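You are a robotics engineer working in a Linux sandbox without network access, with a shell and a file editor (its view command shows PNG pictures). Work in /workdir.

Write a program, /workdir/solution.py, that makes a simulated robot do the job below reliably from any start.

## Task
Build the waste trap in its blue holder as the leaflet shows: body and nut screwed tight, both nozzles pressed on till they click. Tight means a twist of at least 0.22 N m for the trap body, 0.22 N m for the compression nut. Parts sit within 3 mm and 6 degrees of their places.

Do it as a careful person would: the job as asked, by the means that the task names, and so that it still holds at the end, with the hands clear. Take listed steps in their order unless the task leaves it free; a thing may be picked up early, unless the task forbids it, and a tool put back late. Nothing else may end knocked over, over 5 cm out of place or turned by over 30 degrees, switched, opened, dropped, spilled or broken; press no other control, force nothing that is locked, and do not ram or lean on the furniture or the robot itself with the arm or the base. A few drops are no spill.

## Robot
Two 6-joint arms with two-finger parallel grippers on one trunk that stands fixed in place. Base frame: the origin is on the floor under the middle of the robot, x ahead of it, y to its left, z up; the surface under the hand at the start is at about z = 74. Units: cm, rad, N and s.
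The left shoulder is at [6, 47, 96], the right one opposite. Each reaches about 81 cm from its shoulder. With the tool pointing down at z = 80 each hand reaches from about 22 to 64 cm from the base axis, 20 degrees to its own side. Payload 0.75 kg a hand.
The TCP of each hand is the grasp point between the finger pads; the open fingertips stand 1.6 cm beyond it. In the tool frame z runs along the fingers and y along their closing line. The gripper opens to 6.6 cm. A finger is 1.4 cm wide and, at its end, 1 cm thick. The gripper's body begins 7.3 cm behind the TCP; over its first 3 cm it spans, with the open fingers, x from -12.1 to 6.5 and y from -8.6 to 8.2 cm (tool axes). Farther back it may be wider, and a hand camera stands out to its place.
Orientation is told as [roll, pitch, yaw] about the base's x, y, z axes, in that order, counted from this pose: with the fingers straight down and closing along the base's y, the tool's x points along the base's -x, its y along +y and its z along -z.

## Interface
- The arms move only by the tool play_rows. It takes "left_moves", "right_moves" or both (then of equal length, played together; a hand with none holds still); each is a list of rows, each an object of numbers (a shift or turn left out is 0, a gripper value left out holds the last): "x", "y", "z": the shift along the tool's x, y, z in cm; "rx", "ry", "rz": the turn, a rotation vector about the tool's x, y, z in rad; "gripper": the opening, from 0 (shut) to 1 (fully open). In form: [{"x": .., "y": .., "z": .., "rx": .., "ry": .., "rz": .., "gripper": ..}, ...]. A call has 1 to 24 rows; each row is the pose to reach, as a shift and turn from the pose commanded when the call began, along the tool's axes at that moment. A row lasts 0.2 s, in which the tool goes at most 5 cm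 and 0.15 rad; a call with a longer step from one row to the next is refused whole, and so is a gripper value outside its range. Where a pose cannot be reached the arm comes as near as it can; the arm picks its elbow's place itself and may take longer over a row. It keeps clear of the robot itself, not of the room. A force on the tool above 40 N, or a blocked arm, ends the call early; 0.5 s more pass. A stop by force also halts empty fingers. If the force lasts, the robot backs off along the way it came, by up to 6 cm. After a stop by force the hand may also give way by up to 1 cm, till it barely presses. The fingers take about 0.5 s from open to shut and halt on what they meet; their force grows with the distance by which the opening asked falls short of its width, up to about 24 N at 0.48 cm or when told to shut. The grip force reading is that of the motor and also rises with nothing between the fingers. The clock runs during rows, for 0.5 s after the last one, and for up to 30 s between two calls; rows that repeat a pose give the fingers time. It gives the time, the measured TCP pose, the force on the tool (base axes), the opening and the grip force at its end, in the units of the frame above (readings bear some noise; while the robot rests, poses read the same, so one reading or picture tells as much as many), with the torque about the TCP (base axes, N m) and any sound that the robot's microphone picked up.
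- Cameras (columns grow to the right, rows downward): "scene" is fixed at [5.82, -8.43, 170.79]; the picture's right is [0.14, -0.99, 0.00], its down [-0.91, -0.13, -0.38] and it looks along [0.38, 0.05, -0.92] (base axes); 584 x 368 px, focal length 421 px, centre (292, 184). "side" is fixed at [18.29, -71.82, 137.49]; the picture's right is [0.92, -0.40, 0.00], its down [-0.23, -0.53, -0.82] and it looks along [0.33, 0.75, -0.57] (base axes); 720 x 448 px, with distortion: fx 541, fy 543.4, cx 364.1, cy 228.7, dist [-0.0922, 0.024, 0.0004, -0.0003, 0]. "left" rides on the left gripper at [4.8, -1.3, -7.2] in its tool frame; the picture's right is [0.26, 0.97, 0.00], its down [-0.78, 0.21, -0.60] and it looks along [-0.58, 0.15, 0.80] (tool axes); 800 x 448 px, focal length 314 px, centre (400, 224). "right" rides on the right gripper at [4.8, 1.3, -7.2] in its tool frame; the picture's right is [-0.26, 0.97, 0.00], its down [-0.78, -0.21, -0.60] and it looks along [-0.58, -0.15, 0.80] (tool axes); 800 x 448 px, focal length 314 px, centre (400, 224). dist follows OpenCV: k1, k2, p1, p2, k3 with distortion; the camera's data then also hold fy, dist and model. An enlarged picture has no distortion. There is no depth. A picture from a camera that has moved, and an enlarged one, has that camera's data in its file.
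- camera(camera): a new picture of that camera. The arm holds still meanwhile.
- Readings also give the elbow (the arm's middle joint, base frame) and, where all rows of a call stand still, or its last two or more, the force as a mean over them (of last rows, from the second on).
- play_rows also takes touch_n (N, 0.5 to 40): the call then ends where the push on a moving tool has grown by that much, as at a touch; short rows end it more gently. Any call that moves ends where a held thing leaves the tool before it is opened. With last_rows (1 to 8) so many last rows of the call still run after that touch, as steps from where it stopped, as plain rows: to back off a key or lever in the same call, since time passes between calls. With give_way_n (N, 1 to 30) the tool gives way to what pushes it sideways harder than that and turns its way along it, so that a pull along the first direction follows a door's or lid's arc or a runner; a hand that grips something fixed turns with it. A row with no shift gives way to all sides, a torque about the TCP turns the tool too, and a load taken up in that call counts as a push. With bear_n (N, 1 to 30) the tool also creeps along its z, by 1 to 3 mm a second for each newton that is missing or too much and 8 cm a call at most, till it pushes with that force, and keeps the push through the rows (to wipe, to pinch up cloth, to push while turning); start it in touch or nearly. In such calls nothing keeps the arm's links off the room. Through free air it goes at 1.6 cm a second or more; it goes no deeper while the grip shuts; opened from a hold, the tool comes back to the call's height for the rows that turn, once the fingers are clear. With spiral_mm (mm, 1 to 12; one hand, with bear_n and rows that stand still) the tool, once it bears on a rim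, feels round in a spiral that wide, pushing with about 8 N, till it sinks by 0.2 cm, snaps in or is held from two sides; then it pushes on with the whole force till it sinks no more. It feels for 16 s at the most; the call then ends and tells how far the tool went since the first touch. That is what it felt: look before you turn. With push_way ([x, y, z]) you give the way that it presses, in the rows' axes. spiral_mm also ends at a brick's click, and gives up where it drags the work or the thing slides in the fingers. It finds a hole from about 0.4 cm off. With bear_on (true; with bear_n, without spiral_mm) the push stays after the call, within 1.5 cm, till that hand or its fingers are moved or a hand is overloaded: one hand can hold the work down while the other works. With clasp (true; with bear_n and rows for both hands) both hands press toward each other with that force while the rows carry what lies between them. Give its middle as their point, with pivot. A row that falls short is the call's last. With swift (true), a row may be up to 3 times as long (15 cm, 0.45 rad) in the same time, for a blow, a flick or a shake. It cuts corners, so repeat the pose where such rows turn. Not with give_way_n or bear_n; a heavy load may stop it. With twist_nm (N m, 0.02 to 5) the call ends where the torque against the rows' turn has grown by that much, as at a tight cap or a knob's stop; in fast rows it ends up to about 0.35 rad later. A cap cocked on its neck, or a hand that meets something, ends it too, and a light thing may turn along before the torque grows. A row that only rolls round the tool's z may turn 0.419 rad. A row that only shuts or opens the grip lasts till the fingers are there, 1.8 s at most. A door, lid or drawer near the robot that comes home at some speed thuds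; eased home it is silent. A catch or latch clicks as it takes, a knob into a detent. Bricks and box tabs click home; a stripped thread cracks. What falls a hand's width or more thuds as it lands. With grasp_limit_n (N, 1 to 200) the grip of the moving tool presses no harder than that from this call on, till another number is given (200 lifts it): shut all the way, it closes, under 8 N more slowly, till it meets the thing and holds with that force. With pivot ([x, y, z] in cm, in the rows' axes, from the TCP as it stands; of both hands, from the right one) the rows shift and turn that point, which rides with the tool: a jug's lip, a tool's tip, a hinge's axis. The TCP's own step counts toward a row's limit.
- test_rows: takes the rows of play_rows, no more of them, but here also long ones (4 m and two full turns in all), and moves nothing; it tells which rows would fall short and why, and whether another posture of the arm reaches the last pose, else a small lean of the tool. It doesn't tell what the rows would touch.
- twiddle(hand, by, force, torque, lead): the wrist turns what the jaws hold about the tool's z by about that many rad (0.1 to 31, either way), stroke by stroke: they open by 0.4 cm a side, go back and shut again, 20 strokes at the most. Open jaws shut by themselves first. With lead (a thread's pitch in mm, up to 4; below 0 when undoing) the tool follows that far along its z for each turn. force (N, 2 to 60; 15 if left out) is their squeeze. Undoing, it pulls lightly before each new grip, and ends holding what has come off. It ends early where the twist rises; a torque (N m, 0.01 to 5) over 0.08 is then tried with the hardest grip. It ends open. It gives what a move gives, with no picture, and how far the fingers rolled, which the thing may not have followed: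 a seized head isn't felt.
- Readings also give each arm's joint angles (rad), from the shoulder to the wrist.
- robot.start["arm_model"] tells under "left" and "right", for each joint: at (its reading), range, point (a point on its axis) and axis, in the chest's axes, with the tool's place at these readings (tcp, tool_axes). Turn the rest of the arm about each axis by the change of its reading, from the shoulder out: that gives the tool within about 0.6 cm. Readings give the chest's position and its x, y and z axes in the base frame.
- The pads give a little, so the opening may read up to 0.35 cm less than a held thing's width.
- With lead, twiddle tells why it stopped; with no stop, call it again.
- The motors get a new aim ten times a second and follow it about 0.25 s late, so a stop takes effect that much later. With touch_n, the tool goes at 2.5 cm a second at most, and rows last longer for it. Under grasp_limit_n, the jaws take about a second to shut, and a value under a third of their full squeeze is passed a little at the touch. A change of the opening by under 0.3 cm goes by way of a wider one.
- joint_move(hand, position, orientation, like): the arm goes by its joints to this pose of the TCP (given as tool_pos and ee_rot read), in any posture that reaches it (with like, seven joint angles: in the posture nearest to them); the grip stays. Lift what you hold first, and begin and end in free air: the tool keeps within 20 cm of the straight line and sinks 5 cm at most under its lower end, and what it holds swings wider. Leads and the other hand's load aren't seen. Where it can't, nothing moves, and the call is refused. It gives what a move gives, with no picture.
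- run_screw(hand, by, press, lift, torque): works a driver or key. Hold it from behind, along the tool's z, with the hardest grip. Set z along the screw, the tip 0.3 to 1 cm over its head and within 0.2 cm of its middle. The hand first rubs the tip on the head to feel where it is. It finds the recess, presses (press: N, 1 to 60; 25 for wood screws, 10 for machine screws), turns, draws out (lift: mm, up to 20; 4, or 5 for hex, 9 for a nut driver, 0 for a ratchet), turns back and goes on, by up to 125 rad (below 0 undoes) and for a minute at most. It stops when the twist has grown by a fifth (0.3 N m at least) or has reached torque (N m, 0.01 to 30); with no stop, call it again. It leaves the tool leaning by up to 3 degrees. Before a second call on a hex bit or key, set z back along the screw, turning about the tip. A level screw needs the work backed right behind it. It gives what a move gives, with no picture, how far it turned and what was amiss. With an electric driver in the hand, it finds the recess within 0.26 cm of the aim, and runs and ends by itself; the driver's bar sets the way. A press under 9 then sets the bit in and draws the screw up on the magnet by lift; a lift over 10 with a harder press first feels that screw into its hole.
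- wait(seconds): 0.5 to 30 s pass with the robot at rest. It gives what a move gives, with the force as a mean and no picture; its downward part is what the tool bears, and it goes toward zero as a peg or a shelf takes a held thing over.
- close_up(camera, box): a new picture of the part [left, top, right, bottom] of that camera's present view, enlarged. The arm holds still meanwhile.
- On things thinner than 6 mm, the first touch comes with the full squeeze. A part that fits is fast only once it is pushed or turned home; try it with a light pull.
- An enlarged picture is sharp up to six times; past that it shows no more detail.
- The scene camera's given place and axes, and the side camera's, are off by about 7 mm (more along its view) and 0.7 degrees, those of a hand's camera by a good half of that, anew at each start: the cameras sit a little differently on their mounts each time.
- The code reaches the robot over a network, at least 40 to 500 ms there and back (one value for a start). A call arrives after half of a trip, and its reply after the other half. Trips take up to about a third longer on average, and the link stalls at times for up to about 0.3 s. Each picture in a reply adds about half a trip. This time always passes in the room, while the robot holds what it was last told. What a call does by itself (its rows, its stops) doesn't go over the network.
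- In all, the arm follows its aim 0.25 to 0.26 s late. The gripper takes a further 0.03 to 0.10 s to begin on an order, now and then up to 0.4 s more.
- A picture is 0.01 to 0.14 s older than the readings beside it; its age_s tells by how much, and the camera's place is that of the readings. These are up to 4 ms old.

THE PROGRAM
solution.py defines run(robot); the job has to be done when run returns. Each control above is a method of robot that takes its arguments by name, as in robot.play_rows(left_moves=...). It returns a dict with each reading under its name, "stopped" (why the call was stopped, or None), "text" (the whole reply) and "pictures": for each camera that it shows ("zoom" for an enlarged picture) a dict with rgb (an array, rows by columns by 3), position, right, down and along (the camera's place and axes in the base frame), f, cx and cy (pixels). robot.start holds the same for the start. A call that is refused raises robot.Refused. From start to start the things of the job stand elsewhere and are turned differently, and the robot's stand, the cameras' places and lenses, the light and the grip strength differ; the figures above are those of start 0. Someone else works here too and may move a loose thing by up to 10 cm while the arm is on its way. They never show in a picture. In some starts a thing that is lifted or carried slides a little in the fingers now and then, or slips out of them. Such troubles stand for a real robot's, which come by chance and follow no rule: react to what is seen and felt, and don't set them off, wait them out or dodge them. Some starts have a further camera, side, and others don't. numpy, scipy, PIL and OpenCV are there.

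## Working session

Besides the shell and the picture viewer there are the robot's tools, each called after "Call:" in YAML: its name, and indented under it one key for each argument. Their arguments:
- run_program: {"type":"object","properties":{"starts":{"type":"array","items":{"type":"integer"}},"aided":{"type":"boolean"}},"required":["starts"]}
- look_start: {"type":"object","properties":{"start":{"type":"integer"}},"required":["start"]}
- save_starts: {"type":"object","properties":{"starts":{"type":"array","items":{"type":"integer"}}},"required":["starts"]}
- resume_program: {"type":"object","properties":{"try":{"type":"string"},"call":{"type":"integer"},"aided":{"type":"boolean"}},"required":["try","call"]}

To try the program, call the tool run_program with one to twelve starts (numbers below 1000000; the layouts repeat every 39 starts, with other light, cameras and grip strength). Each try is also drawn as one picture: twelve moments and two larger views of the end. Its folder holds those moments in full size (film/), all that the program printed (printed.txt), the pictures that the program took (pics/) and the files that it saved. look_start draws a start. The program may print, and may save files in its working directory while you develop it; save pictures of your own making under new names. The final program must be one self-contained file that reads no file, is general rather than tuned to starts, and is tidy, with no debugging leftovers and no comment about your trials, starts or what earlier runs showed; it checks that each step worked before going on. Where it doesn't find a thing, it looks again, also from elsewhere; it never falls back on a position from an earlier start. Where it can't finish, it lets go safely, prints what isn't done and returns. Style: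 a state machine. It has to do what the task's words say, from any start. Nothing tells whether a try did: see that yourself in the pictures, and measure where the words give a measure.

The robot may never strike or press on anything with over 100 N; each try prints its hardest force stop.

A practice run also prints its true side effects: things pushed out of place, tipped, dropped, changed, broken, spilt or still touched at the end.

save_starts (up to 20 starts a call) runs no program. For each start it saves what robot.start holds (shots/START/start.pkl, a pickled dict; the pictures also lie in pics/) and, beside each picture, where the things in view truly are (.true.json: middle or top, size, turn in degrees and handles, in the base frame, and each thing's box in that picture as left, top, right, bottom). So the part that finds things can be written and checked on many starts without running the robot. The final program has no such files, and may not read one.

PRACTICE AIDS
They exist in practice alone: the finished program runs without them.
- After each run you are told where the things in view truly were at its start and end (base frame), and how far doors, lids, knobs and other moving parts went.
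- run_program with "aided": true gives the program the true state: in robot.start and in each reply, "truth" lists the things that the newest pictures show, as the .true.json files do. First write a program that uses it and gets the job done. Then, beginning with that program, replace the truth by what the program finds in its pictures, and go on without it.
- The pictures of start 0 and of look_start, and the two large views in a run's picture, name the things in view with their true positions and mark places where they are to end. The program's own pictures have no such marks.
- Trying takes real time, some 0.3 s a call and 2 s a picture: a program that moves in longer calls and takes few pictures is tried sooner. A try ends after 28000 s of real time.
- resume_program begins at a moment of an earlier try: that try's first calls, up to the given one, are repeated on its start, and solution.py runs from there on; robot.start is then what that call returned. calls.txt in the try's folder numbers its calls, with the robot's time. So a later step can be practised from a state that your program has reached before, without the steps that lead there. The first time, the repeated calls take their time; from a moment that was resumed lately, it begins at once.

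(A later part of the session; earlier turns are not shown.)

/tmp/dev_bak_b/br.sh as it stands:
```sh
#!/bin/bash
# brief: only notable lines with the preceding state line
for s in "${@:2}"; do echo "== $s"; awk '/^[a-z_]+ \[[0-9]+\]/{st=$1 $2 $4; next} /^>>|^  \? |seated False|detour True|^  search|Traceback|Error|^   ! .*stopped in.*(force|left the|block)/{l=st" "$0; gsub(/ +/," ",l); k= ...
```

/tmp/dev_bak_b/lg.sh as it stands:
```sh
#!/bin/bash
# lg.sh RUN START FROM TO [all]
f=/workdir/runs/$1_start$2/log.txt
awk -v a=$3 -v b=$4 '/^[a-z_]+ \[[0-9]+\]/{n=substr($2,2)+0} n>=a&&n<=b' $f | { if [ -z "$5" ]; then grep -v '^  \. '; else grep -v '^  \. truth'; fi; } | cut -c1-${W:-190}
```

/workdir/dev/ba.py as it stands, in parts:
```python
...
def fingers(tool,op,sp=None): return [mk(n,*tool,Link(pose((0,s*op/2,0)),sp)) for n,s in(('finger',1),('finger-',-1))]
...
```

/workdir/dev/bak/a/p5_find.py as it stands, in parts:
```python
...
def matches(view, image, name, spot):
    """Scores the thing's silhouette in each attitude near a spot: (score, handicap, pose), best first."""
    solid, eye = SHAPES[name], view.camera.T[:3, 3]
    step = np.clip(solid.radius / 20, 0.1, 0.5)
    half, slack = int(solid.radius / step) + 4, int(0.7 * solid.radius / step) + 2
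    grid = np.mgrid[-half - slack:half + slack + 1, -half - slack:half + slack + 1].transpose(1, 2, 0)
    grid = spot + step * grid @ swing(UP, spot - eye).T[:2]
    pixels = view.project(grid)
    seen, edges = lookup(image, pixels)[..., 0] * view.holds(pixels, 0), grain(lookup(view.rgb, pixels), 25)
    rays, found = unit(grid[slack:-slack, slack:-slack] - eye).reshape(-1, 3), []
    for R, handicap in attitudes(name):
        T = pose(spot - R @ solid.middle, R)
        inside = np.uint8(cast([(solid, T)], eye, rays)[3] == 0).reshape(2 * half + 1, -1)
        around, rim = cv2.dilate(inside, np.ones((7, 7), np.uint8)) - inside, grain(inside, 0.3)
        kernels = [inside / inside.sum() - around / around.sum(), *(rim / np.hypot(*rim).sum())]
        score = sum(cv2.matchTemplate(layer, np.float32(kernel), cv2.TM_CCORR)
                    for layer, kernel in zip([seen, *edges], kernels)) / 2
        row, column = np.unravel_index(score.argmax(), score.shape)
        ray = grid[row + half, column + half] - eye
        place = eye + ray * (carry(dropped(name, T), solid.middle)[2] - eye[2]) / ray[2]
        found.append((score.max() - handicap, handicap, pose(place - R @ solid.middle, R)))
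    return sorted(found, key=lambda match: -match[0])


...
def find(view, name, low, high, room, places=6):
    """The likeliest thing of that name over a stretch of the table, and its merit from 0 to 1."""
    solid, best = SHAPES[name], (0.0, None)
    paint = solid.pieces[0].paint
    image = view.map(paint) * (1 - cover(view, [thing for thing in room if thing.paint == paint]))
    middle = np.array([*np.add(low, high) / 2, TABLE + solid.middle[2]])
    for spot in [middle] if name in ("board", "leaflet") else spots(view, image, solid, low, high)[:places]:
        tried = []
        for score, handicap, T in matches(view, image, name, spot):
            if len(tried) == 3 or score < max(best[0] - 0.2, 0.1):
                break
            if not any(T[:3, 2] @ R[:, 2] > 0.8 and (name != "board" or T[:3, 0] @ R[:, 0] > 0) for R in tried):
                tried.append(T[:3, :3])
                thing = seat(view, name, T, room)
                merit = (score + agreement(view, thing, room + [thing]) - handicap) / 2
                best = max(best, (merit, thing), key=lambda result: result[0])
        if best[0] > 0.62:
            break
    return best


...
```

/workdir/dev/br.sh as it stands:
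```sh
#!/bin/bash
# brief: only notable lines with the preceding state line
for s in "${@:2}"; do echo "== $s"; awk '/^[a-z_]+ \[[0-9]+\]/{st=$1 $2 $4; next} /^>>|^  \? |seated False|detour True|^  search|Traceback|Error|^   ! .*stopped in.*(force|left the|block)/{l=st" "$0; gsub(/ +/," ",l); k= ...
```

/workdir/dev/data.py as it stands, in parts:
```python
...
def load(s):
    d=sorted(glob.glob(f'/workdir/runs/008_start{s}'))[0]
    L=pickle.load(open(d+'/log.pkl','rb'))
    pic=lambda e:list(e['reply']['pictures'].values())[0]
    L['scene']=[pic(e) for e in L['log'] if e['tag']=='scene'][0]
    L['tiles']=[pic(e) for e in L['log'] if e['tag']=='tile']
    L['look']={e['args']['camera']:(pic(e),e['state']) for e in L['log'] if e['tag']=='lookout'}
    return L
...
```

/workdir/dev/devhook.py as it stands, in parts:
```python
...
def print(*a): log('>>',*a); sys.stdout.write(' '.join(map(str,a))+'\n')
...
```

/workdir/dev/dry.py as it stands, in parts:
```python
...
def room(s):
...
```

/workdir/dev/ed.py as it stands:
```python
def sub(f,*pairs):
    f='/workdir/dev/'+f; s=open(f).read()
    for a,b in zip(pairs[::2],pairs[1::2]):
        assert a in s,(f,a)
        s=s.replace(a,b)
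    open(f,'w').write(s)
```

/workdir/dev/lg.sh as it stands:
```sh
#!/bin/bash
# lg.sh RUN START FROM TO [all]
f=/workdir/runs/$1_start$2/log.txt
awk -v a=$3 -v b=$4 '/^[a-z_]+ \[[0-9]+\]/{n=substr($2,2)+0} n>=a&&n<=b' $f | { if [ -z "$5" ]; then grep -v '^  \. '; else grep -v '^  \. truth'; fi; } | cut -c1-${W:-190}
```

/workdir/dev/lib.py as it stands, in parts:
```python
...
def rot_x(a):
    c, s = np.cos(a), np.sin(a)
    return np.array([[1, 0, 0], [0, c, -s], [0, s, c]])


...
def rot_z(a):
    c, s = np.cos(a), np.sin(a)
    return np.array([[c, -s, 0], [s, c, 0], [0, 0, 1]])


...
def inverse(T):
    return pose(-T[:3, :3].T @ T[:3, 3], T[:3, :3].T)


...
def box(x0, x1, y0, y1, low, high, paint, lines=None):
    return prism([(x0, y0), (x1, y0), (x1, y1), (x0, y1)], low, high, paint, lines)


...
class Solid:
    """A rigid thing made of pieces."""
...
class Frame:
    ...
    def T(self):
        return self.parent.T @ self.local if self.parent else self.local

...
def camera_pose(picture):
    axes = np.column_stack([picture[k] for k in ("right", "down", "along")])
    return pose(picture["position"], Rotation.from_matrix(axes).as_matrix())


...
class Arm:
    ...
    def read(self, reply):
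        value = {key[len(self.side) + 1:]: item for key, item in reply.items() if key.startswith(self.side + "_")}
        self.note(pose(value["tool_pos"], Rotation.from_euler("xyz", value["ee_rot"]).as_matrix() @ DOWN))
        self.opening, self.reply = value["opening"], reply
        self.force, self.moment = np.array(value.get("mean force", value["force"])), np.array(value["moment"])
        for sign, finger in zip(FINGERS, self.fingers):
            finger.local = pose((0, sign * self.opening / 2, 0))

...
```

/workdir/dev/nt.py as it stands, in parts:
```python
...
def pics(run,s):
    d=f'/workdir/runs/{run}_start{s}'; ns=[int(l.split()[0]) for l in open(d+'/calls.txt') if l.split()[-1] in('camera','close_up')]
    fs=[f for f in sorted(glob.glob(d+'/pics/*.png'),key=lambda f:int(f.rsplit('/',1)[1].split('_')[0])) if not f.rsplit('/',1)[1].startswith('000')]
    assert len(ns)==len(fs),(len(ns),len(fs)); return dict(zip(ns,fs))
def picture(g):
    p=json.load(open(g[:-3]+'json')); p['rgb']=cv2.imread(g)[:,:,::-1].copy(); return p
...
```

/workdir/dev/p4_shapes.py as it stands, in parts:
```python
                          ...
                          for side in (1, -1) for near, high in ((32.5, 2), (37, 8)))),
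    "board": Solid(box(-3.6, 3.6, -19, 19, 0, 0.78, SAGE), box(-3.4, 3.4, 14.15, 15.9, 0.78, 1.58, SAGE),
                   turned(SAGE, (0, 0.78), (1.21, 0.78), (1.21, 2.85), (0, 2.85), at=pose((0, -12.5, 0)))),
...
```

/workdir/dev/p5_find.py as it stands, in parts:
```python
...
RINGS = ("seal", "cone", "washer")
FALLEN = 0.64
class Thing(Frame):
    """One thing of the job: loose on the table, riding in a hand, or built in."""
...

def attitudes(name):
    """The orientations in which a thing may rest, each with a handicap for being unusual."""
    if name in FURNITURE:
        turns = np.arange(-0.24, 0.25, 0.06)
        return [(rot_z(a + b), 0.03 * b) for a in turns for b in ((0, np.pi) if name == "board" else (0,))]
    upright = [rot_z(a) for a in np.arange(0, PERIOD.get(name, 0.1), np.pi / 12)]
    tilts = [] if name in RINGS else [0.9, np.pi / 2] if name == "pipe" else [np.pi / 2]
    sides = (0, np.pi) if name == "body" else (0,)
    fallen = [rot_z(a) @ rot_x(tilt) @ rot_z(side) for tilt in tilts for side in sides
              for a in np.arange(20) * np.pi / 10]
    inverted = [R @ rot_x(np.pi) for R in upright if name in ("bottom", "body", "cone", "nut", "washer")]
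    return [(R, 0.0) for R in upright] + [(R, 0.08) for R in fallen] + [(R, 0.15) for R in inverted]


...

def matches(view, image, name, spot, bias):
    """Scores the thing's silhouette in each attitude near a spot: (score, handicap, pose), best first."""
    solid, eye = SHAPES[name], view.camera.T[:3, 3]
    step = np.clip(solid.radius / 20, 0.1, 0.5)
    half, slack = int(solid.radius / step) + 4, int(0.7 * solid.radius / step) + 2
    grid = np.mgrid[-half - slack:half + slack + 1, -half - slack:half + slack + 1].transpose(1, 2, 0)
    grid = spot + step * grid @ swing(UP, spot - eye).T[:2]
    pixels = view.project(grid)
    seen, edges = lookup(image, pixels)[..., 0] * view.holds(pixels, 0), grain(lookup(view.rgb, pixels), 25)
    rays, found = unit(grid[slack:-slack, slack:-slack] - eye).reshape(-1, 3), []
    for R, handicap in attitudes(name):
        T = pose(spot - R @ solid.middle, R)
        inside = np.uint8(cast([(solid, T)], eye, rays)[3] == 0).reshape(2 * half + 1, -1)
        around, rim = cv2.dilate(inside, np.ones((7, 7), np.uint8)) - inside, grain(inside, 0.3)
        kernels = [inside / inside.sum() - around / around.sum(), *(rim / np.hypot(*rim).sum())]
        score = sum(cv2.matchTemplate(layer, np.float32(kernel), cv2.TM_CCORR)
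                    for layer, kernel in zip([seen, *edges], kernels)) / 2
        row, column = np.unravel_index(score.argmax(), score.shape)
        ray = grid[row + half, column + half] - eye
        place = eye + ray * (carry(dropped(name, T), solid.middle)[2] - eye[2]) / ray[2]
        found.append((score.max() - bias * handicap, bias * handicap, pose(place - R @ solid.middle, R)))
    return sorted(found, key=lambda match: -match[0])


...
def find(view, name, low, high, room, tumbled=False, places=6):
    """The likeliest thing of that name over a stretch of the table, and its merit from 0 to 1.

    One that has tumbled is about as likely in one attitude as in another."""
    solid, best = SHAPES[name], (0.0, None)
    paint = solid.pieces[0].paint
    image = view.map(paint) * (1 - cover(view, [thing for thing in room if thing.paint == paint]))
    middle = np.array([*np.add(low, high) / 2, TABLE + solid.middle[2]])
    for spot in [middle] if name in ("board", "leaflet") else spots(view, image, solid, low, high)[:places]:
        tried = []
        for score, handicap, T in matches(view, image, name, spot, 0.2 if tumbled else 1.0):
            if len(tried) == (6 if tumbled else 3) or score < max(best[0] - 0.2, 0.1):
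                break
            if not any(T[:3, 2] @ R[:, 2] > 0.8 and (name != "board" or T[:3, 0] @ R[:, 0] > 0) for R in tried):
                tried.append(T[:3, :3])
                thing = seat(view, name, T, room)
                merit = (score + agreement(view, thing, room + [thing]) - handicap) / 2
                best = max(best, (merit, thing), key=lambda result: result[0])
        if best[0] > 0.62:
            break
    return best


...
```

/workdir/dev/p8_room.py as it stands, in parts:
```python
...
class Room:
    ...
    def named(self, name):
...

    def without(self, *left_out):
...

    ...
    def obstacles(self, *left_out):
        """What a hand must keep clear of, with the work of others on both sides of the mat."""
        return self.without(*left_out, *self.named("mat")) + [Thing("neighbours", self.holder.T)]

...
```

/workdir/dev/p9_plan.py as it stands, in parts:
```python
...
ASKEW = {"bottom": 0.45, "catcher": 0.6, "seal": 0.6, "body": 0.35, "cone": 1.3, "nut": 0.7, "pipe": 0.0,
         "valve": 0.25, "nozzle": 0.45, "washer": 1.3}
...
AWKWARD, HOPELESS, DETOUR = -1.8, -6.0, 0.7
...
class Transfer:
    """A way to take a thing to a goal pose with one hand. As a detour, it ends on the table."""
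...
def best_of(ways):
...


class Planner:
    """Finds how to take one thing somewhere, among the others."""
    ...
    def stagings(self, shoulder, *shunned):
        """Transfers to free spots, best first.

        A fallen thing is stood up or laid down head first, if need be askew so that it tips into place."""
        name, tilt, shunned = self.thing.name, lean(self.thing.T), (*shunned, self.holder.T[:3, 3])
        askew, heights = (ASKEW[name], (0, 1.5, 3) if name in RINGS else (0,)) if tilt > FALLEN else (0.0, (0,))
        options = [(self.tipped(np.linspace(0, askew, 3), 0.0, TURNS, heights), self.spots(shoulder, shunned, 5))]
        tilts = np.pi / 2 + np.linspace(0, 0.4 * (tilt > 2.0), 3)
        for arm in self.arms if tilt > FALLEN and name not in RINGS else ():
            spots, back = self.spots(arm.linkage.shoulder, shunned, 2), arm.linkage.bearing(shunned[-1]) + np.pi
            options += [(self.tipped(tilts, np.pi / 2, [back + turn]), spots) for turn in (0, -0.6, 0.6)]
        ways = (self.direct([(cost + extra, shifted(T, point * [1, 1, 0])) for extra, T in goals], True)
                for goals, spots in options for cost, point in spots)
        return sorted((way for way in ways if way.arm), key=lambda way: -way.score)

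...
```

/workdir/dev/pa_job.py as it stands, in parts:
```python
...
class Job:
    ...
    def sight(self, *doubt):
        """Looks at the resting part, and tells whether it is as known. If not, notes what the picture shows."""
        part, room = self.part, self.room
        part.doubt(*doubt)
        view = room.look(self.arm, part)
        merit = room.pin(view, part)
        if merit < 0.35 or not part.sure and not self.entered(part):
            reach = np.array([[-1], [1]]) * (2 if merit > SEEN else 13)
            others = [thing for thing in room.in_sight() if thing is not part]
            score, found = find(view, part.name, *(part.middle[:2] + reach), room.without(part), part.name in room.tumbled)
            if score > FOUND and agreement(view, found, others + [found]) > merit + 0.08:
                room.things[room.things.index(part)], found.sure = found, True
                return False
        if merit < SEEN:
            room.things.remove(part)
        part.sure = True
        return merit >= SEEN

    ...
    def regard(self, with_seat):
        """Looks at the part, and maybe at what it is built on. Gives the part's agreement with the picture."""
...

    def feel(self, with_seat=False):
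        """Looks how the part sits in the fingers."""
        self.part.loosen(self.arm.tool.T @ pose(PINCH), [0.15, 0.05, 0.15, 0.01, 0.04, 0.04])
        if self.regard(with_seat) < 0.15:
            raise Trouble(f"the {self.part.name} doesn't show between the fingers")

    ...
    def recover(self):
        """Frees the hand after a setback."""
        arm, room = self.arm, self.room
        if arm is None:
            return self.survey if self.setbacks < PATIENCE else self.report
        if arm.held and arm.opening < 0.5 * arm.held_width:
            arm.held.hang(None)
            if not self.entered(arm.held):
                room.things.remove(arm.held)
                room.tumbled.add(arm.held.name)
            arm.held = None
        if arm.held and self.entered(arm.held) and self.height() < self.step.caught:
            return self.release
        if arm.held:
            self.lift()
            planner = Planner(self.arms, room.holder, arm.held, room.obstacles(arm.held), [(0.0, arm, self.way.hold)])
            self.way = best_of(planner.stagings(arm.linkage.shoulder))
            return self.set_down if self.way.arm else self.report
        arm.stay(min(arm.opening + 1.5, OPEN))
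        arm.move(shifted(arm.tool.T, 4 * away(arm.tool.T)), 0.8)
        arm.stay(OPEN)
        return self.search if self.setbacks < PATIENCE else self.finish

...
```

```bash
cd /workdir/dev; bash br.sh 027 158 159 168 169 171 172 173 174 179 | cut -c1-150
```

```text
== 158
hover[26]bottom >> PROVOKED drop of bottom at [ 1. 2.1 15.8]
hover[26]bottom >> Setback: the bottom has left the fingers
search[31]bottom search nozzle: [30.53 8.97 76.21] lean 0
search[31]bottom search bottom: [39.4 14.02 76.83] lean 90
search[31]bottom ? truly [([39.4, 13.7, 76.8], 90)]
choose[37]bottom ? sight True [([39.5, 14.0, 76.8], 90)]
choose[37]bottom ? truly [([39.4, 13.7, 76.8], 90)]
choose[37]bottom plan left score -3.24 pitch -72 detour True from [39.46 14. 76.78] lean 90 bottom to [35.6 12.4 74.95] lean 26 cpu 46.9
set_down[48]bottom ? pin bottom 0.06 -> 0.60 moved [-1.79 -1.45 0.03] lean 0->1
set_down[48]bottom ? sight True [([34.9, 11.8, 76.8], 1)]
set_down[48]bottom ? truly [([35.0, 11.6, 76.8], 0)]
finish[84]catcher >> Not done: catcher, seal, body, cone, nut, pipe, valve, valve, nozzle, nozzle, washer
== 159
hover[24]bottom >> PROVOKED drop of bottom at [-0. 0. 7.7]
hover[24]bottom >> Setback: the bottom has left the fingers
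search[29]bottom search bottom: [40.92 -7.49 79.62] lean 175
search[29]bottom ? truly [([41.3, -8.8, 78.9], 35)]
choose[35]bottom ? pin bottom 0.19 -> 0.30 moved [-1.21 -0.81 -0.52] lean 173->153
choose[35]bottom ? sight True [([41.1, -8.1, 79.2], 153)]
choose[35]bottom ? truly [([41.3, -8.8, 78.9], 35)]
choose[35]bottom plan right score -3.05 pitch -123 detour True from [41.06 -8.14 79.19] lean 153 bottom to [ 36.85 -29.61 76.82] lean 90 cpu 73.6
fetch[37]bottom ? pin bottom 0.10 -> 0.26 moved [ 0.47 1.22 -0.5 ] lean 153->148
choose[40]bottom plan right score -3.05 pitch -123 detour True from [40.83 -7.93 78.74] lean 148 bottom to [ 36.85 -29.61 76.82] lean 90 cpu 55.2
fetch[40]bottom ? pin bottom 0.33 -> 0.40 moved [ 0.08 0.41 -0.22] lean 145->138
fetch[40]bottom ? pin bottom 0.29
set_down[50]bottom ? sight True [([36.4, -32.4, 76.8], 93)]
set_down[50]bottom ? truly [([36.5, -33.1, 76.8], 82)]
choose[59]bottom plan right score -2.37 pitch -72 detour True from [ 36.41 -32.38 76.79] lean 93 bottom to [ 37.63 -32.69 75.06] lean 26 cpu 17.0
fetch[59]bottom ? pin bottom 0.26
fetch[59]bottom ? sight False [([36.3, -32.5, 76.9], 82)]
fetch[59]bottom ? truly [([36.5, -33.1, 76.8], 82)]
choose[61]bottom plan right score -1.76 pitch 43 detour True from [ 36.34 -32.52 76.89] lean 82 bottom to [ 36.45 -32.38 74. ] lean 0 cpu 3.9
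set_down[69]bottom ? pin bottom 0.29
finish[106]catcher >> Not done: catcher, seal, body, cone, nut, pipe, valve, valve, nozzle, nozzle, washer
== 168
hover[23]bottom >> PROVOKED drop of bottom at [ 0.1 -0.1 10.2]
hover[23]bottom >> Setback: the bottom has left the fingers
search[28]bottom search bottom: [42.26 16.43 76.84] lean 82
search[28]bottom ? truly [([42.6, 16.4, 76.9], 72)]
choose[34]bottom ? pin bottom 0.27 -> 0.45 moved [-0.13 0.16 -0.16] lean 78->71
choose[34]bottom ? sight True [([42.2, 16.5, 77.0], 71)]
choose[34]bottom ? truly [([42.6, 16.4, 76.9], 72)]
choose[34]bottom plan left score -1.39 pitch 32 detour True from [42.23 16.53 76.98] lean 71 bottom to [42.16 24.08 74. ] lean 0 cpu 8.5
finish[88]catcher >> Not done: catcher, seal, body, cone, nut, pipe, valve, valve, nozzle, nozzle, washer
== 169
hover[25]bottom >> PROVOKED drop of bottom at [3.7 6.1 8.8]
hover[25]bottom >> Setback: the bottom has left the fingers
search[30]bottom search bottom: [44.13 32.24 76.79] lean 0
search[30]bottom ? truly [([44.7, 31.8, 76.8], 0)]
choose[38]bottom ? sight True [([44.1, 32.2, 76.8], 0)]
choose[38]bottom ? truly [([44.7, 31.8, 76.8], 0)]
finish[69]catcher >> Not done: catcher, seal, body, cone, nut, pipe, valve, valve, nozzle, nozzle, washer
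== 171
survey[0]bottom search pipe: [ 40.51 -15.06 76. ] lean 85
fetch[16]bottom ? pin bottom 0.00 -> 0.30 moved [1.25 6.26 0.04] lean 0->13
fetch[16]bottom ? sight False [([30.5, 20.9, 76.8], 0)]
fetch[16]bottom ? truly [([31.5, 21.0, 76.8], 0)]
hover[28]bottom >> PROVOKED drop of bottom at [-0.2 1.5 10.3]
hover[28]bottom >> Setback: the bottom has left the fingers
search[33]bottom search bottom: [33.72 15.43 76.8 ] lean 0
search[33]bottom ? truly [([34.6, 15.6, 76.8], 0)]
choose[41]bottom ? sight True [([33.7, 15.5, 76.8], 0)]
choose[41]bottom ? truly [([34.6, 15.6, 76.8], 0)]
finish[67]catcher >> Not done: catcher, seal, body, cone, nut, pipe, valve, valve, nozzle, nozzle, washer
== 172
hover[24]bottom >> PROVOKED drop of bottom at [-0.2 -0.1 7.4]
hover[24]bottom >> Setback: the bottom has left the fingers
search[29]bottom search bottom: [40.5 -0.37 79.62] lean 0
search[29]bottom ? truly [([39.8, -0.5, 79.6], 0)]
choose[37]bottom ? pin bottom 0.49 -> 0.55 moved [ 0. -0. 0.] lean 0->0
choose[37]bottom ? sight True [([40.5, -0.4, 79.6], 0)]
choose[37]bottom ? truly [([39.8, -0.5, 79.6], 0)]
finish[72]catcher >> Not done: catcher, seal, body, cone, nut, pipe, valve, valve, nozzle, nozzle, washer
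== 173
hover[25]bottom >> PROVOKED drop of bottom at [ 0.2 -0.1 7.6]
hover[25]bottom >> Setback: the bottom has left the fingers
search[30]bottom search bottom: [49.14 17.27 76.8 ] lean 0
search[30]bottom ? truly [([49.4, 17.4, 76.8], 0)]
choose[36]bottom ? sight True [([49.1, 17.2, 76.7], 0)]
choose[36]bottom ? truly [([49.4, 17.4, 76.8], 0)]
check[62]bottom ? pin bottom 0.39 -> 0.58 moved [-0.02 -0.21 0.03] lean 2->6
check[62]bottom >> Setback: the bottom isn't home yet
check[62]bottom seated False bottom [ 0.05 -0.07 1.36] lean 5.9 yaw 5 (seat 1.2)
finish[84]catcher >> Not done: catcher, seal, body, cone, nut, pipe, valve, valve, nozzle, nozzle, washer
== 174
hover[25]bottom >> PROVOKED drop of bottom at [-0.5 7. 8.8]
hover[25]bottom >> Setback: the bottom has left the fingers
search[30]bottom search bottom: [31.43 25.92 76.81] lean 0
search[30]bottom ? truly [([31.8, 25.7, 76.8], 0)]
choose[38]bottom ? sight True [([31.3, 25.9, 76.8], 0)]
choose[38]bottom ? truly [([31.8, 25.7, 76.8], 0)]
finish[65]catcher >> Not done: catcher, seal, body, cone, nut, pipe, valve, valve, nozzle, nozzle, washer
== 179
survey[0]bottom search pipe: [63.29 -3.54 78.86] lean 55
hover[23]bottom >> PROVOKED drop of bottom at [11.6 9.6 9.6]
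hover[23]bottom >> Setback: the bottom has left the fingers
search[28]bottom search bottom: [51.84 34.71 76.81] lean 80
search[28]bottom ? truly [([51.2, 34.4, 76.9], 81)]
choose[34]bottom ? sight True [([51.8, 34.7, 76.9], 81)]
choose[34]bottom ? truly [([51.2, 34.4, 76.9], 81)]
choose[34]bottom plan left score -2.31 pitch -49 detour True from [51.8 34.69 76.91] lean 81 bottom to [30.52 33.09 74.49] lean 13 cpu 7.1
fetch[36]bottom ? pin bottom 0.18 -> 0.34 moved [ 0.24 -0.38 -0.98] lean 79->77
set_down[46]bottom ? pin bottom 0.30 -> 0.61 moved [ 0.65 -0.88 1.09] lean 13->25
set_down[46]bottom ? sight True [([30.4, 33.2, 76.8], 0)]
set_down[46]bottom ? truly [([29.8, 32.6, 76.8], 0)]
finish[86]catcher >> Not done: catcher, seal, body, cone, nut, pipe, valve, valve, nozzle, nozzle, washer
```

```bash
cd /workdir/dev; bash lg.sh 027 161 34 58 all; bash lg.sh 027 164 38 52 all; cd ../runs; python3 -c "
import cv2,numpy as np,glob
fs=['027_start161/v_036.jpg','027_start161/v_041.jpg','027_start161/v_059.jpg','027_start164/v_040.jpg','027_start164/v_044.jpg','027_start164/v_051.jpg']
import os
print([(f,os.path.exists(f)) for f in fs]); print(sorted(glob.glob('027_start161/v_0[3-5]*')),sorted(glob.glob('027_start164/v_0[3-5]*')))
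"
```

```text
choose [34] t=87 bottom
  . look 36 l [-0.05 -0.06  0.  ] [-0.   0.2  0.1] 
  . pin bottom 0.39
  ? sight True [([27.2, 5.9, 76.9], 90)]
  ? truly [([26.9, 6.3, 76.8], 90)]
  plan right score -1.63 pitch 49 detour True from [27.21  5.93 76.87] lean 90 bottom to [29.8  16.59 74.  ] lean 0 cpu 11.8
fetch [36] t=98 bottom
  . look 40 r [-0.28  0.21  0.09] [ 0.  -0.6  0.1] 
  . pin bottom 0.68
  . look 42 r [ 0.    0.01 -0.  ] [-0.  -0.1 -0. ] 
  . pin bottom 0.68
>> Setback: the fingers don't get round the bottom
recover [47] t=134 bottom
search [50] t=139 bottom
  ? truly [([26.9, 6.3, 76.8], 90)]
choose [57] t=148 bottom
  plan left score -1.77 pitch -32 detour True from [27.19  5.94 76.85] lean 91 bottom to [29.8  16.59 74.  ] lean 0 cpu 8.3
fetch [57] t=148 bottom
  . look 59 l [-0.09 -0.03  0.18] [-0.4  0.3  0.2] 
  ? pin bottom 0.00
  ? sight False []
  ? truly [([26.9, 6.3, 76.8], 90)]
choose [38] t=75 bottom
  . look 40 r [0.06 0.36 0.01] [-0.6  0.4 -0.2] bottom[-0.12 -0.23  0.55] [-0.4  0.2 -1.4]
  ? pin bottom 0.27
  ? sight True [([41.9, -3.7, 79.1], 88)]
  ? truly [([41.7, -3.6, 78.8], 60)]
  plan right score -2.19 pitch 89 detour True from [41.85 -3.74 79.08] lean 88 bottom to [ 37.17 -22.93  74.95] lean 26 cpu 5.1
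fetch [40] t=91 bottom
  . look 42 r [-0.14 -0.17 -0.1 ] [ 1.  -0.   0.8] bottom[-0.    0.08 -0.06] [ 2.4 -0.   0.8]
  ? pin bottom 0.18 -> 0.49 moved [ 0.66 -0.   -1.31] lean 91->65
  . look 44 r [0.03 0.01 0.03] [-0.3  0.2 -0. ] 
  ? pin bottom 0.43 -> 0.53 moved [ 0.1   0.26 -0.38] lean 64->58
  . grip 5.5 of 5.64 [-0.    0.05 -0.04]
  . look 48 r [0.04 0.04 0.05] [-0.1  0.2  0. ] bottom[-0.09 -0.06  0.11] [-1.   1.2 -0. ]
  ? pin bottom 0.28 -> 0.34 moved [-0.06 -0.01  0.22] lean 57->61
set_down [48] t=112 bottom
  . look 51 r [ 0.11  0.15 -0.13] [-0.4 -0.   0.3] 
  ? pin bottom 0.12
>> Setback: the bottom doesn't show between the fingers
recover [51] t=125 bottom
>> Not done: bottom, catcher, seal, body, cone, nut, pipe, valve, valve, nozzle, nozzle, washer
[('027_start161/v_036.jpg', True), ('027_start161/v_041.jpg', False), ('027_start161/v_059.jpg', True), ('027_start164/v_040.jpg', True), ('027_start164/v_044.jpg', True), ('027_start164/v_051.jpg', True)]
['027_start161/v_034.jpg', '027_start161/v_036.jpg', '027_start161/v_040.jpg', '027_start161/v_042.jpg', '027_start161/v_057.jpg', '027_start161/v_059.jpg'] ['027_start164/v_038.jpg', '027_start164/v_040.jpg', '027_start164/v_042.jpg', '027_start164/v_044.jpg', '027_start164/v_048.jpg', '027_start164/v_051.jpg']
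```

```bash
cd /workdir/runs; cat > /workdir/dev/mv.py <<'E'
import cv2,numpy as np,sys
a=[cv2.imread('/workdir/runs/%s_start%s/v_%03d.jpg'%(f.split(':')[0],f.split(':')[1],int(f.split(':')[2]))) for f in sys.argv[1:]]
a=[cv2.resize(i,(800,448),interpolation=cv2.INTER_AREA) for i in a]; a+=[0*a[0]]*(len(a)%2)
cv2.imwrite('/tmp/m.png',np.vstack([np.hstack(a[i:i+2]) for i in range(0,len(a),2)]))
E
python3 ../dev/mv.py 027:161:42 027:161:59 027:164:40 027:164:44 027:164:48 027:164:51; sed -n 41,48p 027_start161/calls.txt
```

```text
41 127.0 s play_rows
42 127.5 s camera
43 129.9 s play_rows
44 131.0 s play_rows
45 132.2 s play_rows
46 133.3 s play_rows
47 134.3 s play_rows
48 135.5 s play_rows
```

View /tmp/m.png

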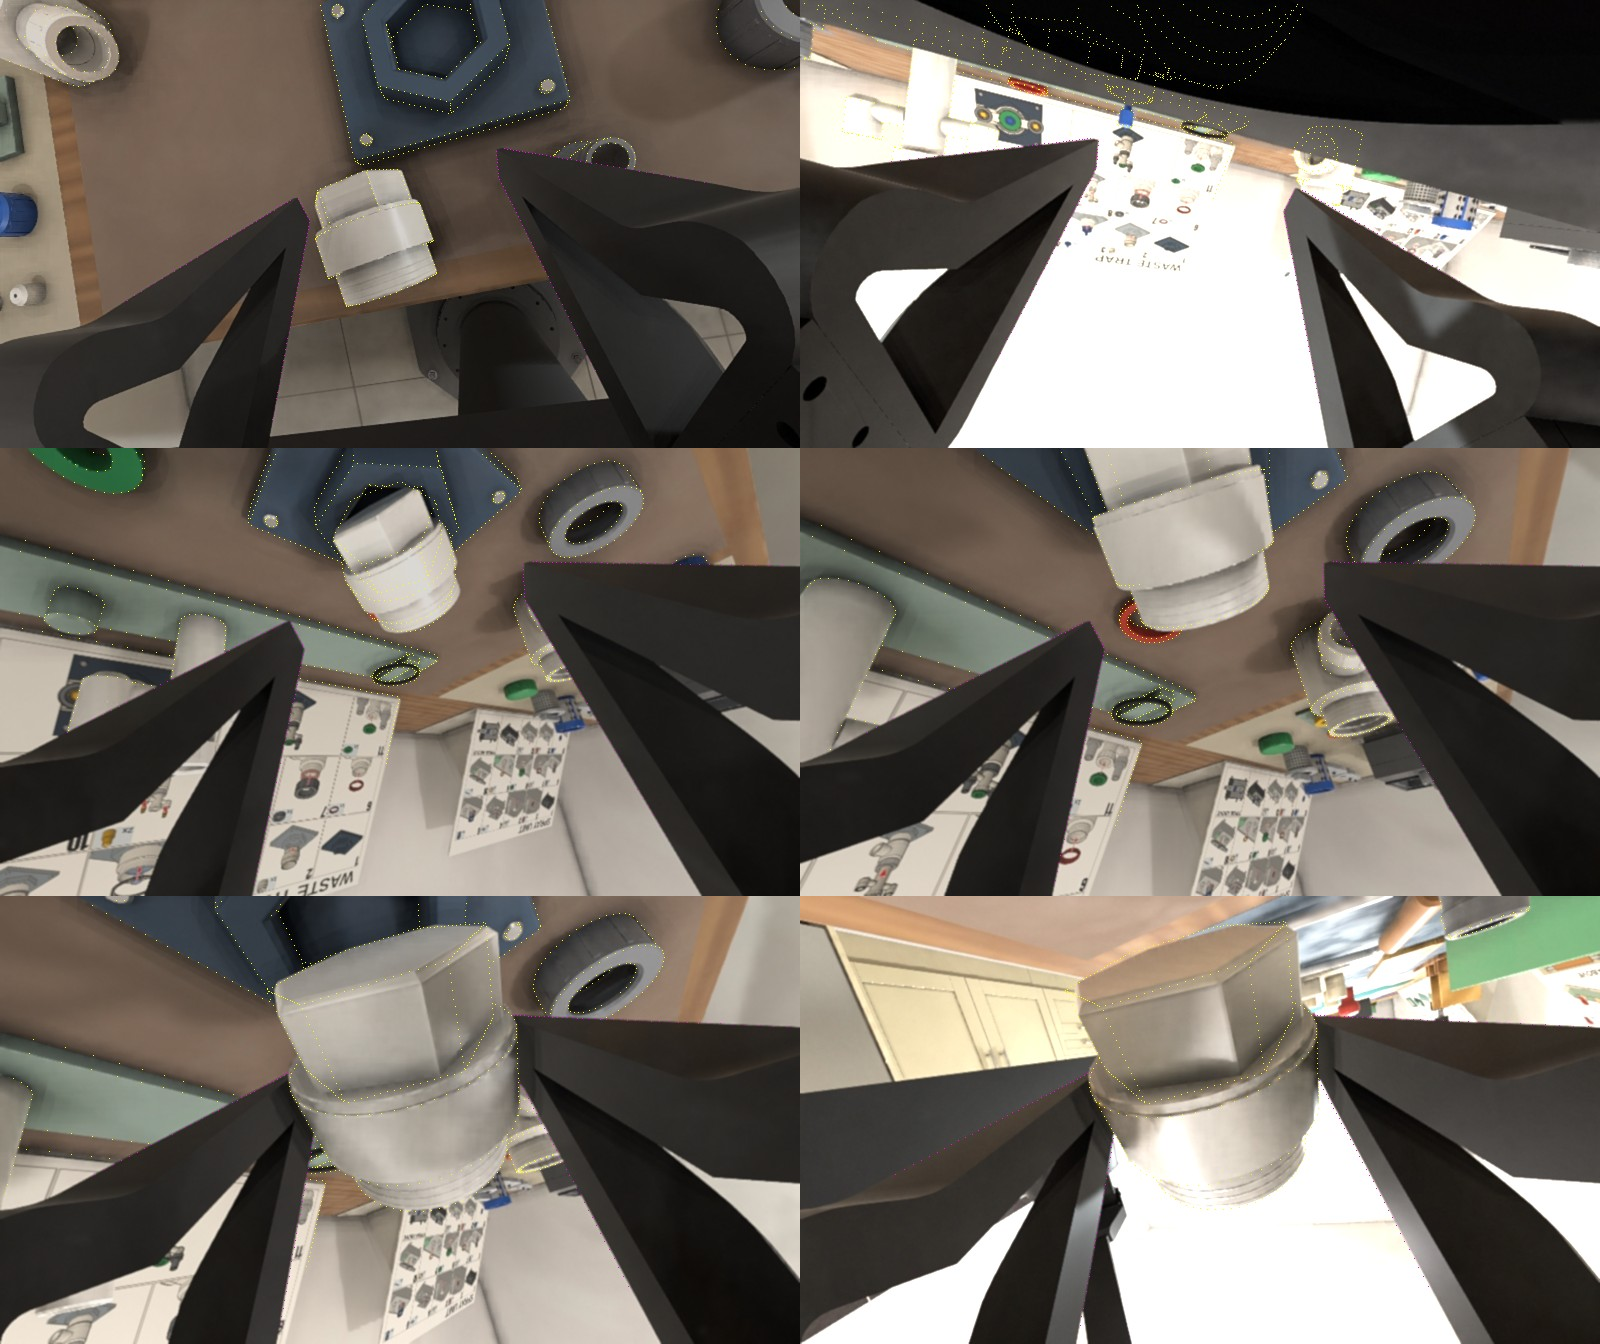

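```bash
cd /workdir/runs; ls 027_start178/film | tail -4; python3 -c "
import cv2,numpy as np,glob
fs=sorted(glob.glob('027_start178/film/*'))
a=cv2.imread(fs[-1]); b=cv2.imread(sorted(glob.glob('027_start178/pics/*scene.png'))[-1]); print(a.shape,b.shape)
h=560; r=lambda i:cv2.resize(i,(int(i.shape[1]*h/i.shape[0]),h))
cv2.imwrite('/tmp/m.png',np.hstack([r(a),r(b)]))
"; bash ../dev/lg.sh 026 123 10 30 all
```

```text
08_341s.png
09_410s.png
10_471s.png
11_538s.png
(400, 640, 3) (368, 584, 3)
choose [11] t=24 bottom
  . look 14 r [0.59 0.13 0.07] [0.3 0.7 0.1] 
  plan left score -0.00 pitch 11 detour False from [33.47 -8.03 76.83] lean 0 bottom to [41.92  5.74 75.2 ] lean 0 cpu 4.1
fetch [14] t=40 bottom
  . look 18 l [-0.02  0.06  0.08] [ 0.1  0.2 -0.1] 
  . pin bottom 0.55
  . look 20 l [-0.    0.03  0.03] [ 0.  0. -0.] 
  . pin bottom 0.55
>> Setback: the fingers don't get round the bottom
recover [25] t=69 bottom
search [28] t=72 bottom
```

View /tmp/m.png

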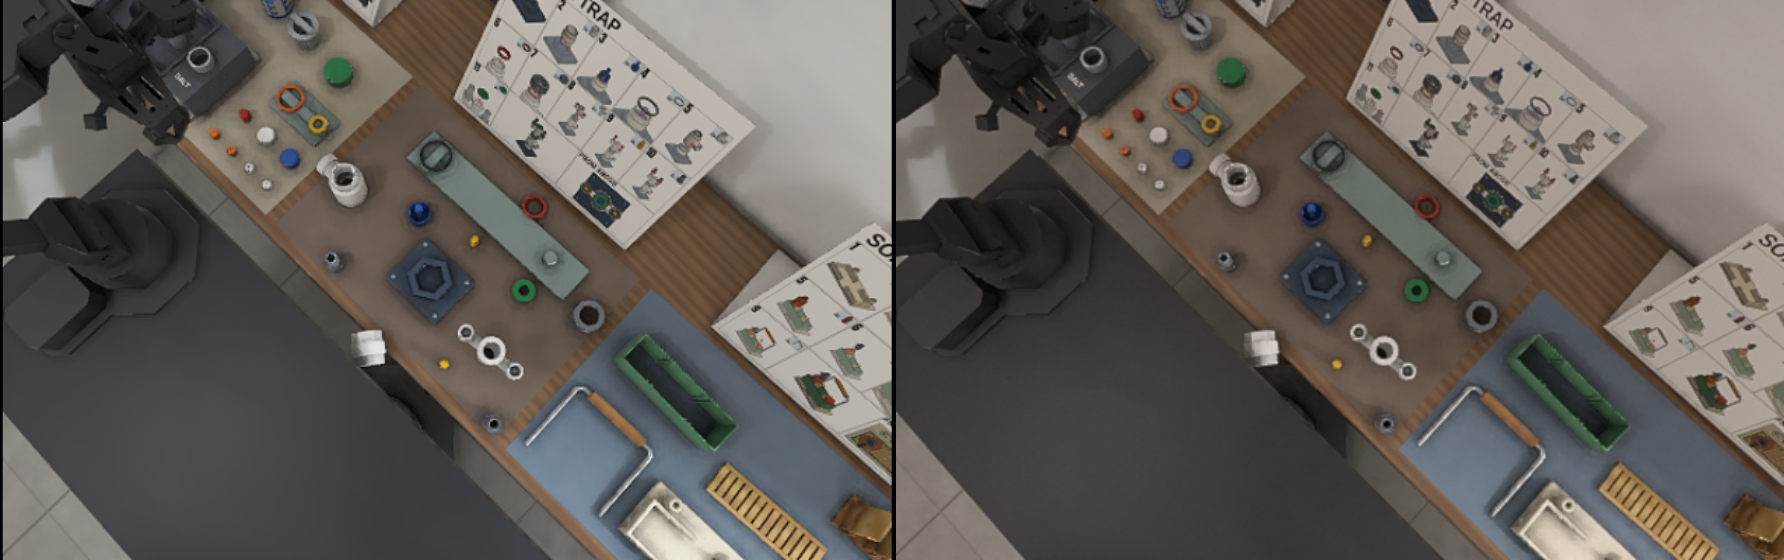

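```bash
cd /workdir/dev; cat > /tmp/pl.py <<'E'
import sys; sys.argv=['x']; __name__='m'
exec(open('/workdir/dev/nt.py').read())
P=pics('027',161)
def ray(f,uv):
    p=picture(f); T=camera_pose(p); d=T[:3,:3]@np.r_[(np.array(uv)-[p['cx'],p['cy']])/p['f'],1]; return T[:3,3],d
def show(tag,f,uvs):
    for uv in uvs:
        o,d=ray(f,uv); print(tag,o.round(1),[(z,(o+d*(z-o[2])/d[2])[:2].round(1).tolist()) for z in(74,76,78,80,82,84)])
show('42',P[42],[(300,438),(500,419),(700,400)])
show('59',P[59],[(20,12),(400,108),(780,213)])
f=sorted(glob.glob('/workdir/runs/027_start178/pics/*scene.png'))[-1]
k=368/560; show('sc',f,[((x-896)*k,y*k) for x,y in[(1032,150),(1260,365),(1450,545)]])
E
python3 /tmp/pl.py; python3 - <<'E'
import pickle
s=pickle.load(open('/workdir/shots/0/start.pkl','rb')); print(s['arm_model']['right']['point'][:2])
E
```

```text
42 [26.   2.1 92.2] [(74, [15.9, 13.6]), (76, [17.0, 12.3]), (78, [18.1, 11.0]), (80, [19.3, 9.8]), (82, [20.4, 8.5]), (84, [21.5, 7.3])]
42 [26.   2.1 92.2] [(74, [15.9, 1.7]), (76, [17.0, 1.8]), (78, [18.2, 1.8]), (80, [19.3, 1.9]), (82, [20.4, 1.9]), (84, [21.5, 1.9])]
42 [26.   2.1 92.2] [(74, [15.9, -7.9]), (76, [17.0, -6.8]), (78, [18.2, -5.7]), (80, [19.3, -4.6]), (82, [20.4, -3.5]), (84, [21.5, -2.4])]
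59 [15.9  3.1 84.2] [(74, [62.9, -32.4]), (76, [53.7, -25.4]), (78, [44.5, -18.4]), (80, [35.3, -11.5]), (82, [26.0, -4.5]), (84, [16.8, 2.5])]
59 [15.9  3.1 84.2] [(74, [61.4, 11.5]), (76, [52.5, 9.9]), (78, [43.6, 8.2]), (80, [34.6, 6.6]), (82, [25.7, 4.9]), (84, [16.8, 3.3])]
59 [15.9  3.1 84.2] [(74, [67.0, 105.1]), (76, [57.0, 85.1]), (78, [47.0, 65.1]), (80, [36.9, 45.1]), (82, [26.9, 25.0]), (84, [16.9, 5.0])]
sc [ 25.5  -4.5 173. ] [(74, [17.9, 67.5]), (76, [18.0, 66.1]), (78, [18.2, 64.6]), (80, [18.3, 63.2]), (82, [18.5, 61.7]), (84, [18.6, 60.3])]
sc [ 25.5  -4.5 173. ] [(74, [19.2, 8.7]), (76, [19.3, 8.4]), (78, [19.4, 8.2]), (80, [19.6, 7.9]), (82, [19.7, 7.6]), (84, [19.8, 7.4])]
sc [ 25.5  -4.5 173. ] [(74, [20.1, -34.3]), (76, [20.2, -33.7]), (78, [20.3, -33.1]), (80, [20.4, -32.5]), (82, [20.5, -31.8]), (84, [20.6, -31.2])]
[[6.0, -47.0, -4.8], [6.0, -47.0, 0.0]]
```

View /workdir/start0/pics/000_scene.png

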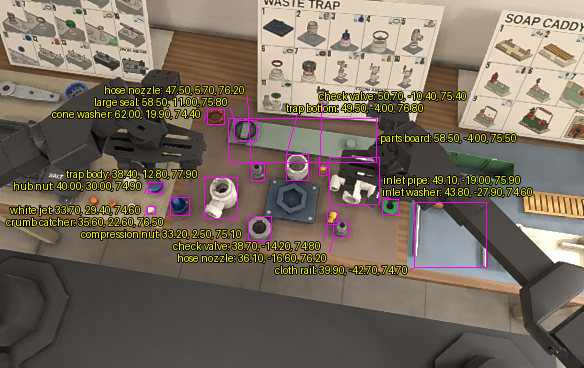

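```bash
cd /workdir/dev; python3 - <<'E'
from ed import sub
sub('p4_shapes.py','''    "board": Solid(''','''    "plinth": Solid(box(-20, 19.4, -70, 70, 78, 83.9, NOTHING)),
    "board": Solid(''')
sub('p8_room.py','''        """What a hand must keep clear of, with the work of others on both sides of the mat."""
        return self.without(*left_out, *self.named("mat")) + [Thing("neighbours", self.holder.T)]''',
'''        """What a hand must keep clear of, with the work of others beside the mat and the arms' own plinth."""
        around = [Thing("neighbours", self.holder.T), Thing("plinth", np.eye(4))]
        return self.without(*left_out, *self.named("mat")) + around''')
sub('p5_find.py','''def attitudes(name):
    """The orientations in which a thing may rest, each with a handicap for being unusual."""''',
'''def attitudes(name, tumbled=False):
    """The orientations in which a thing may rest, each with a handicap for being unusual.

    One that has tumbled may lean on something, and is about as likely in one attitude as in another."""''',
'''    sides = (0, np.pi) if name == "body" else (0,)
    fallen = [rot_z(a) @ rot_x(tilt) @ rot_z(side) for tilt in tilts for side in sides
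''','''    tilts += [0.5, 1.05, 2.1, 2.6] * tumbled
    rolls = {"body": (0, np.pi), "bottom": (0, np.pi / 6)}.get(name, (0,))
    fallen = [rot_z(a) @ rot_x(tilt) @ rot_z(roll) for tilt in tilts for roll in rolls
''','''    return [(R, 0.0) for R in upright] + [(R, 0.08) for R in fallen] + [(R, 0.15) for R in inverted]''',
'''    handicaps = (0.0, 0.03, 0.02) if tumbled else (0.0, 0.08, 0.15)
    return [(R, handicap) for group, handicap in zip((upright, fallen, inverted), handicaps) for R in group]''',
'def matches(view, image, name, spot, bias):','def matches(view, image, name, spot, tumbled):','in attitudes(name):','in attitudes(name, tumbled):',
'score.max() - bias * handicap, bias * handicap,','score.max() - handicap, handicap,',
'''merit from 0 to 1.

    One that has tumbled is about as likely in one attitude as in another."""''','merit from 0 to 1."""',
'spot, 0.2 if tumbled else 1.0):','spot, tumbled):','(6 if tumbled else 3)','(10 if tumbled else 3)')
sub('p9_plan.py','''        askew, heights = (ASKEW[name], (0, 1.5, 3) if name in RINGS else (0,)) if tilt > FALLEN else (0.0, (0,))
''','''        fallen = tilt > FALLEN or abs(self.picks[0][2].pitch) > 1.0
        askew, heights = ASKEW[name] * fallen, (0, 1.5, 3) if fallen and name in RINGS else (0,)
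''','for arm in self.arms if tilt > FALLEN and name not in RINGS else ():','for arm in self.arms if fallen and name not in RINGS else ():')
sub('pa_job.py','''    def feel(self, with_seat=False):
        """Looks how the part sits in the fingers."""
''','''    def feel(self, with_seat=False):
        """Looks how the part sits in the fingers. On its way to the seat it must show clearly."""
''','if self.regard(with_seat) < 0.15:','if self.regard(with_seat) < 0.15 and not self.way.detour:',
'''            room.things.remove(part)
        part.sure = True''','''            room.things.remove(part)
            self.arm.shunned += self.way.ends[:1]
        part.sure = True''',
'''            planner = Planner(self.arms, room.holder, arm.held, room.obstacles(arm.held), [(0.0, arm, self.way.hold)])
            self.way = best_of(planner.stagings(arm.linkage.shoulder))
            return self.set_down if self.way.arm else self.report
''','''            part, hold = arm.held, self.way.hold
            back = Transfer(HOPELESS, part, arm, hold, self.way.ends[0] @ inverse(hold.T), True)
            planner = Planner(self.arms, room.holder, part, room.obstacles(part), [(0.0, arm, hold)])
            self.way = best_of(planner.stagings(arm.linkage.shoulder) + [back])
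            return self.set_down
''')
E
time bash d2.sh plain $(seq 0 24)
```

```text
0  botr11 catl11 seal20 bodl20[22s] conl20 nutr11 pip~r-100(-2.9) pipr-72(-1.5) valr20 noz>r6(-2.6)[13s] valr-43(-1.9) nozl20 nozr6 wasr11
1  botl11 catl6 seal6 bodl0 (lean) conl40 nutr6 pipr20 valr20 valr11 nozr20 nozr6 wasl6
2  botr29 catl29 seal29 con>r6 pip>r0(-1.7) bodr20[10s] conr29 nutr29 pipr0 valr11 valr29 nozr6 nozr6 wasr6
3  botr11 catr20 seal29 bodr29 conr40(-1.5) nutr0 pipr6 vall20 valr40 nozr6 nozr6 wasr6
4  botl11 catr6 seal6 bodl0 conl25 nutl-11 pipr11 valr20 valr52(-1.8) nozr20 nozl29(-1.6) wasl6
5  botl11 catl6 seal6 noz>l6[9s] bodl0 pip>r6(-2.3) conr29 nutr20 pipr11 valr20 valr29 nozl6 nozr6 wasr11
6  botl11 catl6 seal6 was>l6 bodl0 (lean) conl40 nutr20 pipr40(-1.8) vall29 valr20 nozl20 nozr20 wasl6
7  botl11 catl6 seal6 was>l29 bodl0 conl11 nutl11 pip>r29(-2.1) pipl11 vall29 vall40 nozl6 nozr40 wasl6
8  botl11 catl11 seal20 con>l11 was>r6[11s] bodl11[9s] conl20 nutr11 pipr20 valr11 vall29 nozl20 nozr6 wasr6
9  botl11 catl6 seal6 con>l20 (lean) bodl0[11s] conl6 nutl11 pipr29 vall20 valr11 nozl6 nozl29 wasl-31(-1.7)
10  botl11 catl6 seal6 was>l20 bodl0 conl20 nutl0 pipr40(-1.9) vall40 vall52(-1.8) nozr40 nozr20 wasl6
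11  botl11 catl11 seal15(-1.8) bodl11[14s] conl29 nutl20 pip~r-95(-2.9) pip~r123(-2.2) pipl-66(-1.5) valr20 valr29 nozr20 nozr6 wasr11
12  botl11 catl6 seal6 bodl0 (lean) conl50(-1.7) nutl6 pipr29 vall11 valr20 nozl20 nozr40(-1.6) wasr48(-2.5)
13  botl11 catl6 seal6 bodl0 conl20 nutl0 pipl29 vall11 vall20 nozl11 nozl0 wasl6
14  botr40 catl6 seal11 bodl0[8s] (lean) noz>r6(-6.2) conr36(-5.5) nutl29 pipl29 vall11 vall20 nozl6 nozr40 wasl6
15  botl11 catr6 seal6 was>l6 bodl0 conl6 nutr6 pip~r-97(-2.7)[13s] pipr-72(-2.0) valr20 valr11 nozr20 nozr6 wasl6
16  botl11 catl6 seal15(-2.5) con>l6 bodl6 conl6 nutr29 pipr20 vall11 valr11 nozl20 nozl20 wasl11
17  botl11 catl11 seal20 bodl11 conl20 nutr0 pipl40(-2.1) valr11 valr20 nozr6 nozr20 wasl20
18  botl11 catl6 seal6 nut>l0 was>l6[9s] bodl0 conl6 nutl0 pipl20 valr11 valr29 nozr11 nozl-11 wasl6
19  botr11 catl6 seal20 bodl11[11s] conr11 nutr6 pipr20 valr11 vall11 nozr6 nozl40 (lean) wasr16
20  botr11 catl20 seal20 val>r11 bodr0 conr40 nutr20 pip~r100(-2.1) pipl-54 valr11 valr11 nozr6 nozr6 wasr20
21  botl11 catl11 seal20 bodl11 conl11 nutr0 pipr11 valr11 valr29 nozr6 nozr20 (lean) wasr63(-2.1)[32s]
22  botl11 catl6 seal6 bodl0[10s] conl29 nutr29 pipl6 vall11 vall29 nozl6 nozr20 wasr29
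23  botl11 catl6 seal6 con>l0 noz>l6[12s] bodl0[10s] conl6 nutl0 pip~r100(-2.2) pipr-66 vall11 vall6 nozl6 nozr20 wasl6
24  botl11 catl6 seal6 val>r11 noz>r6[8s] bodl11 conr20 nutr0 pipr0 valr11 vall11 nozr6 nozr11 wasr-11
real	9m23.528s
user	17m31.520s
sys	0m0.519s
```

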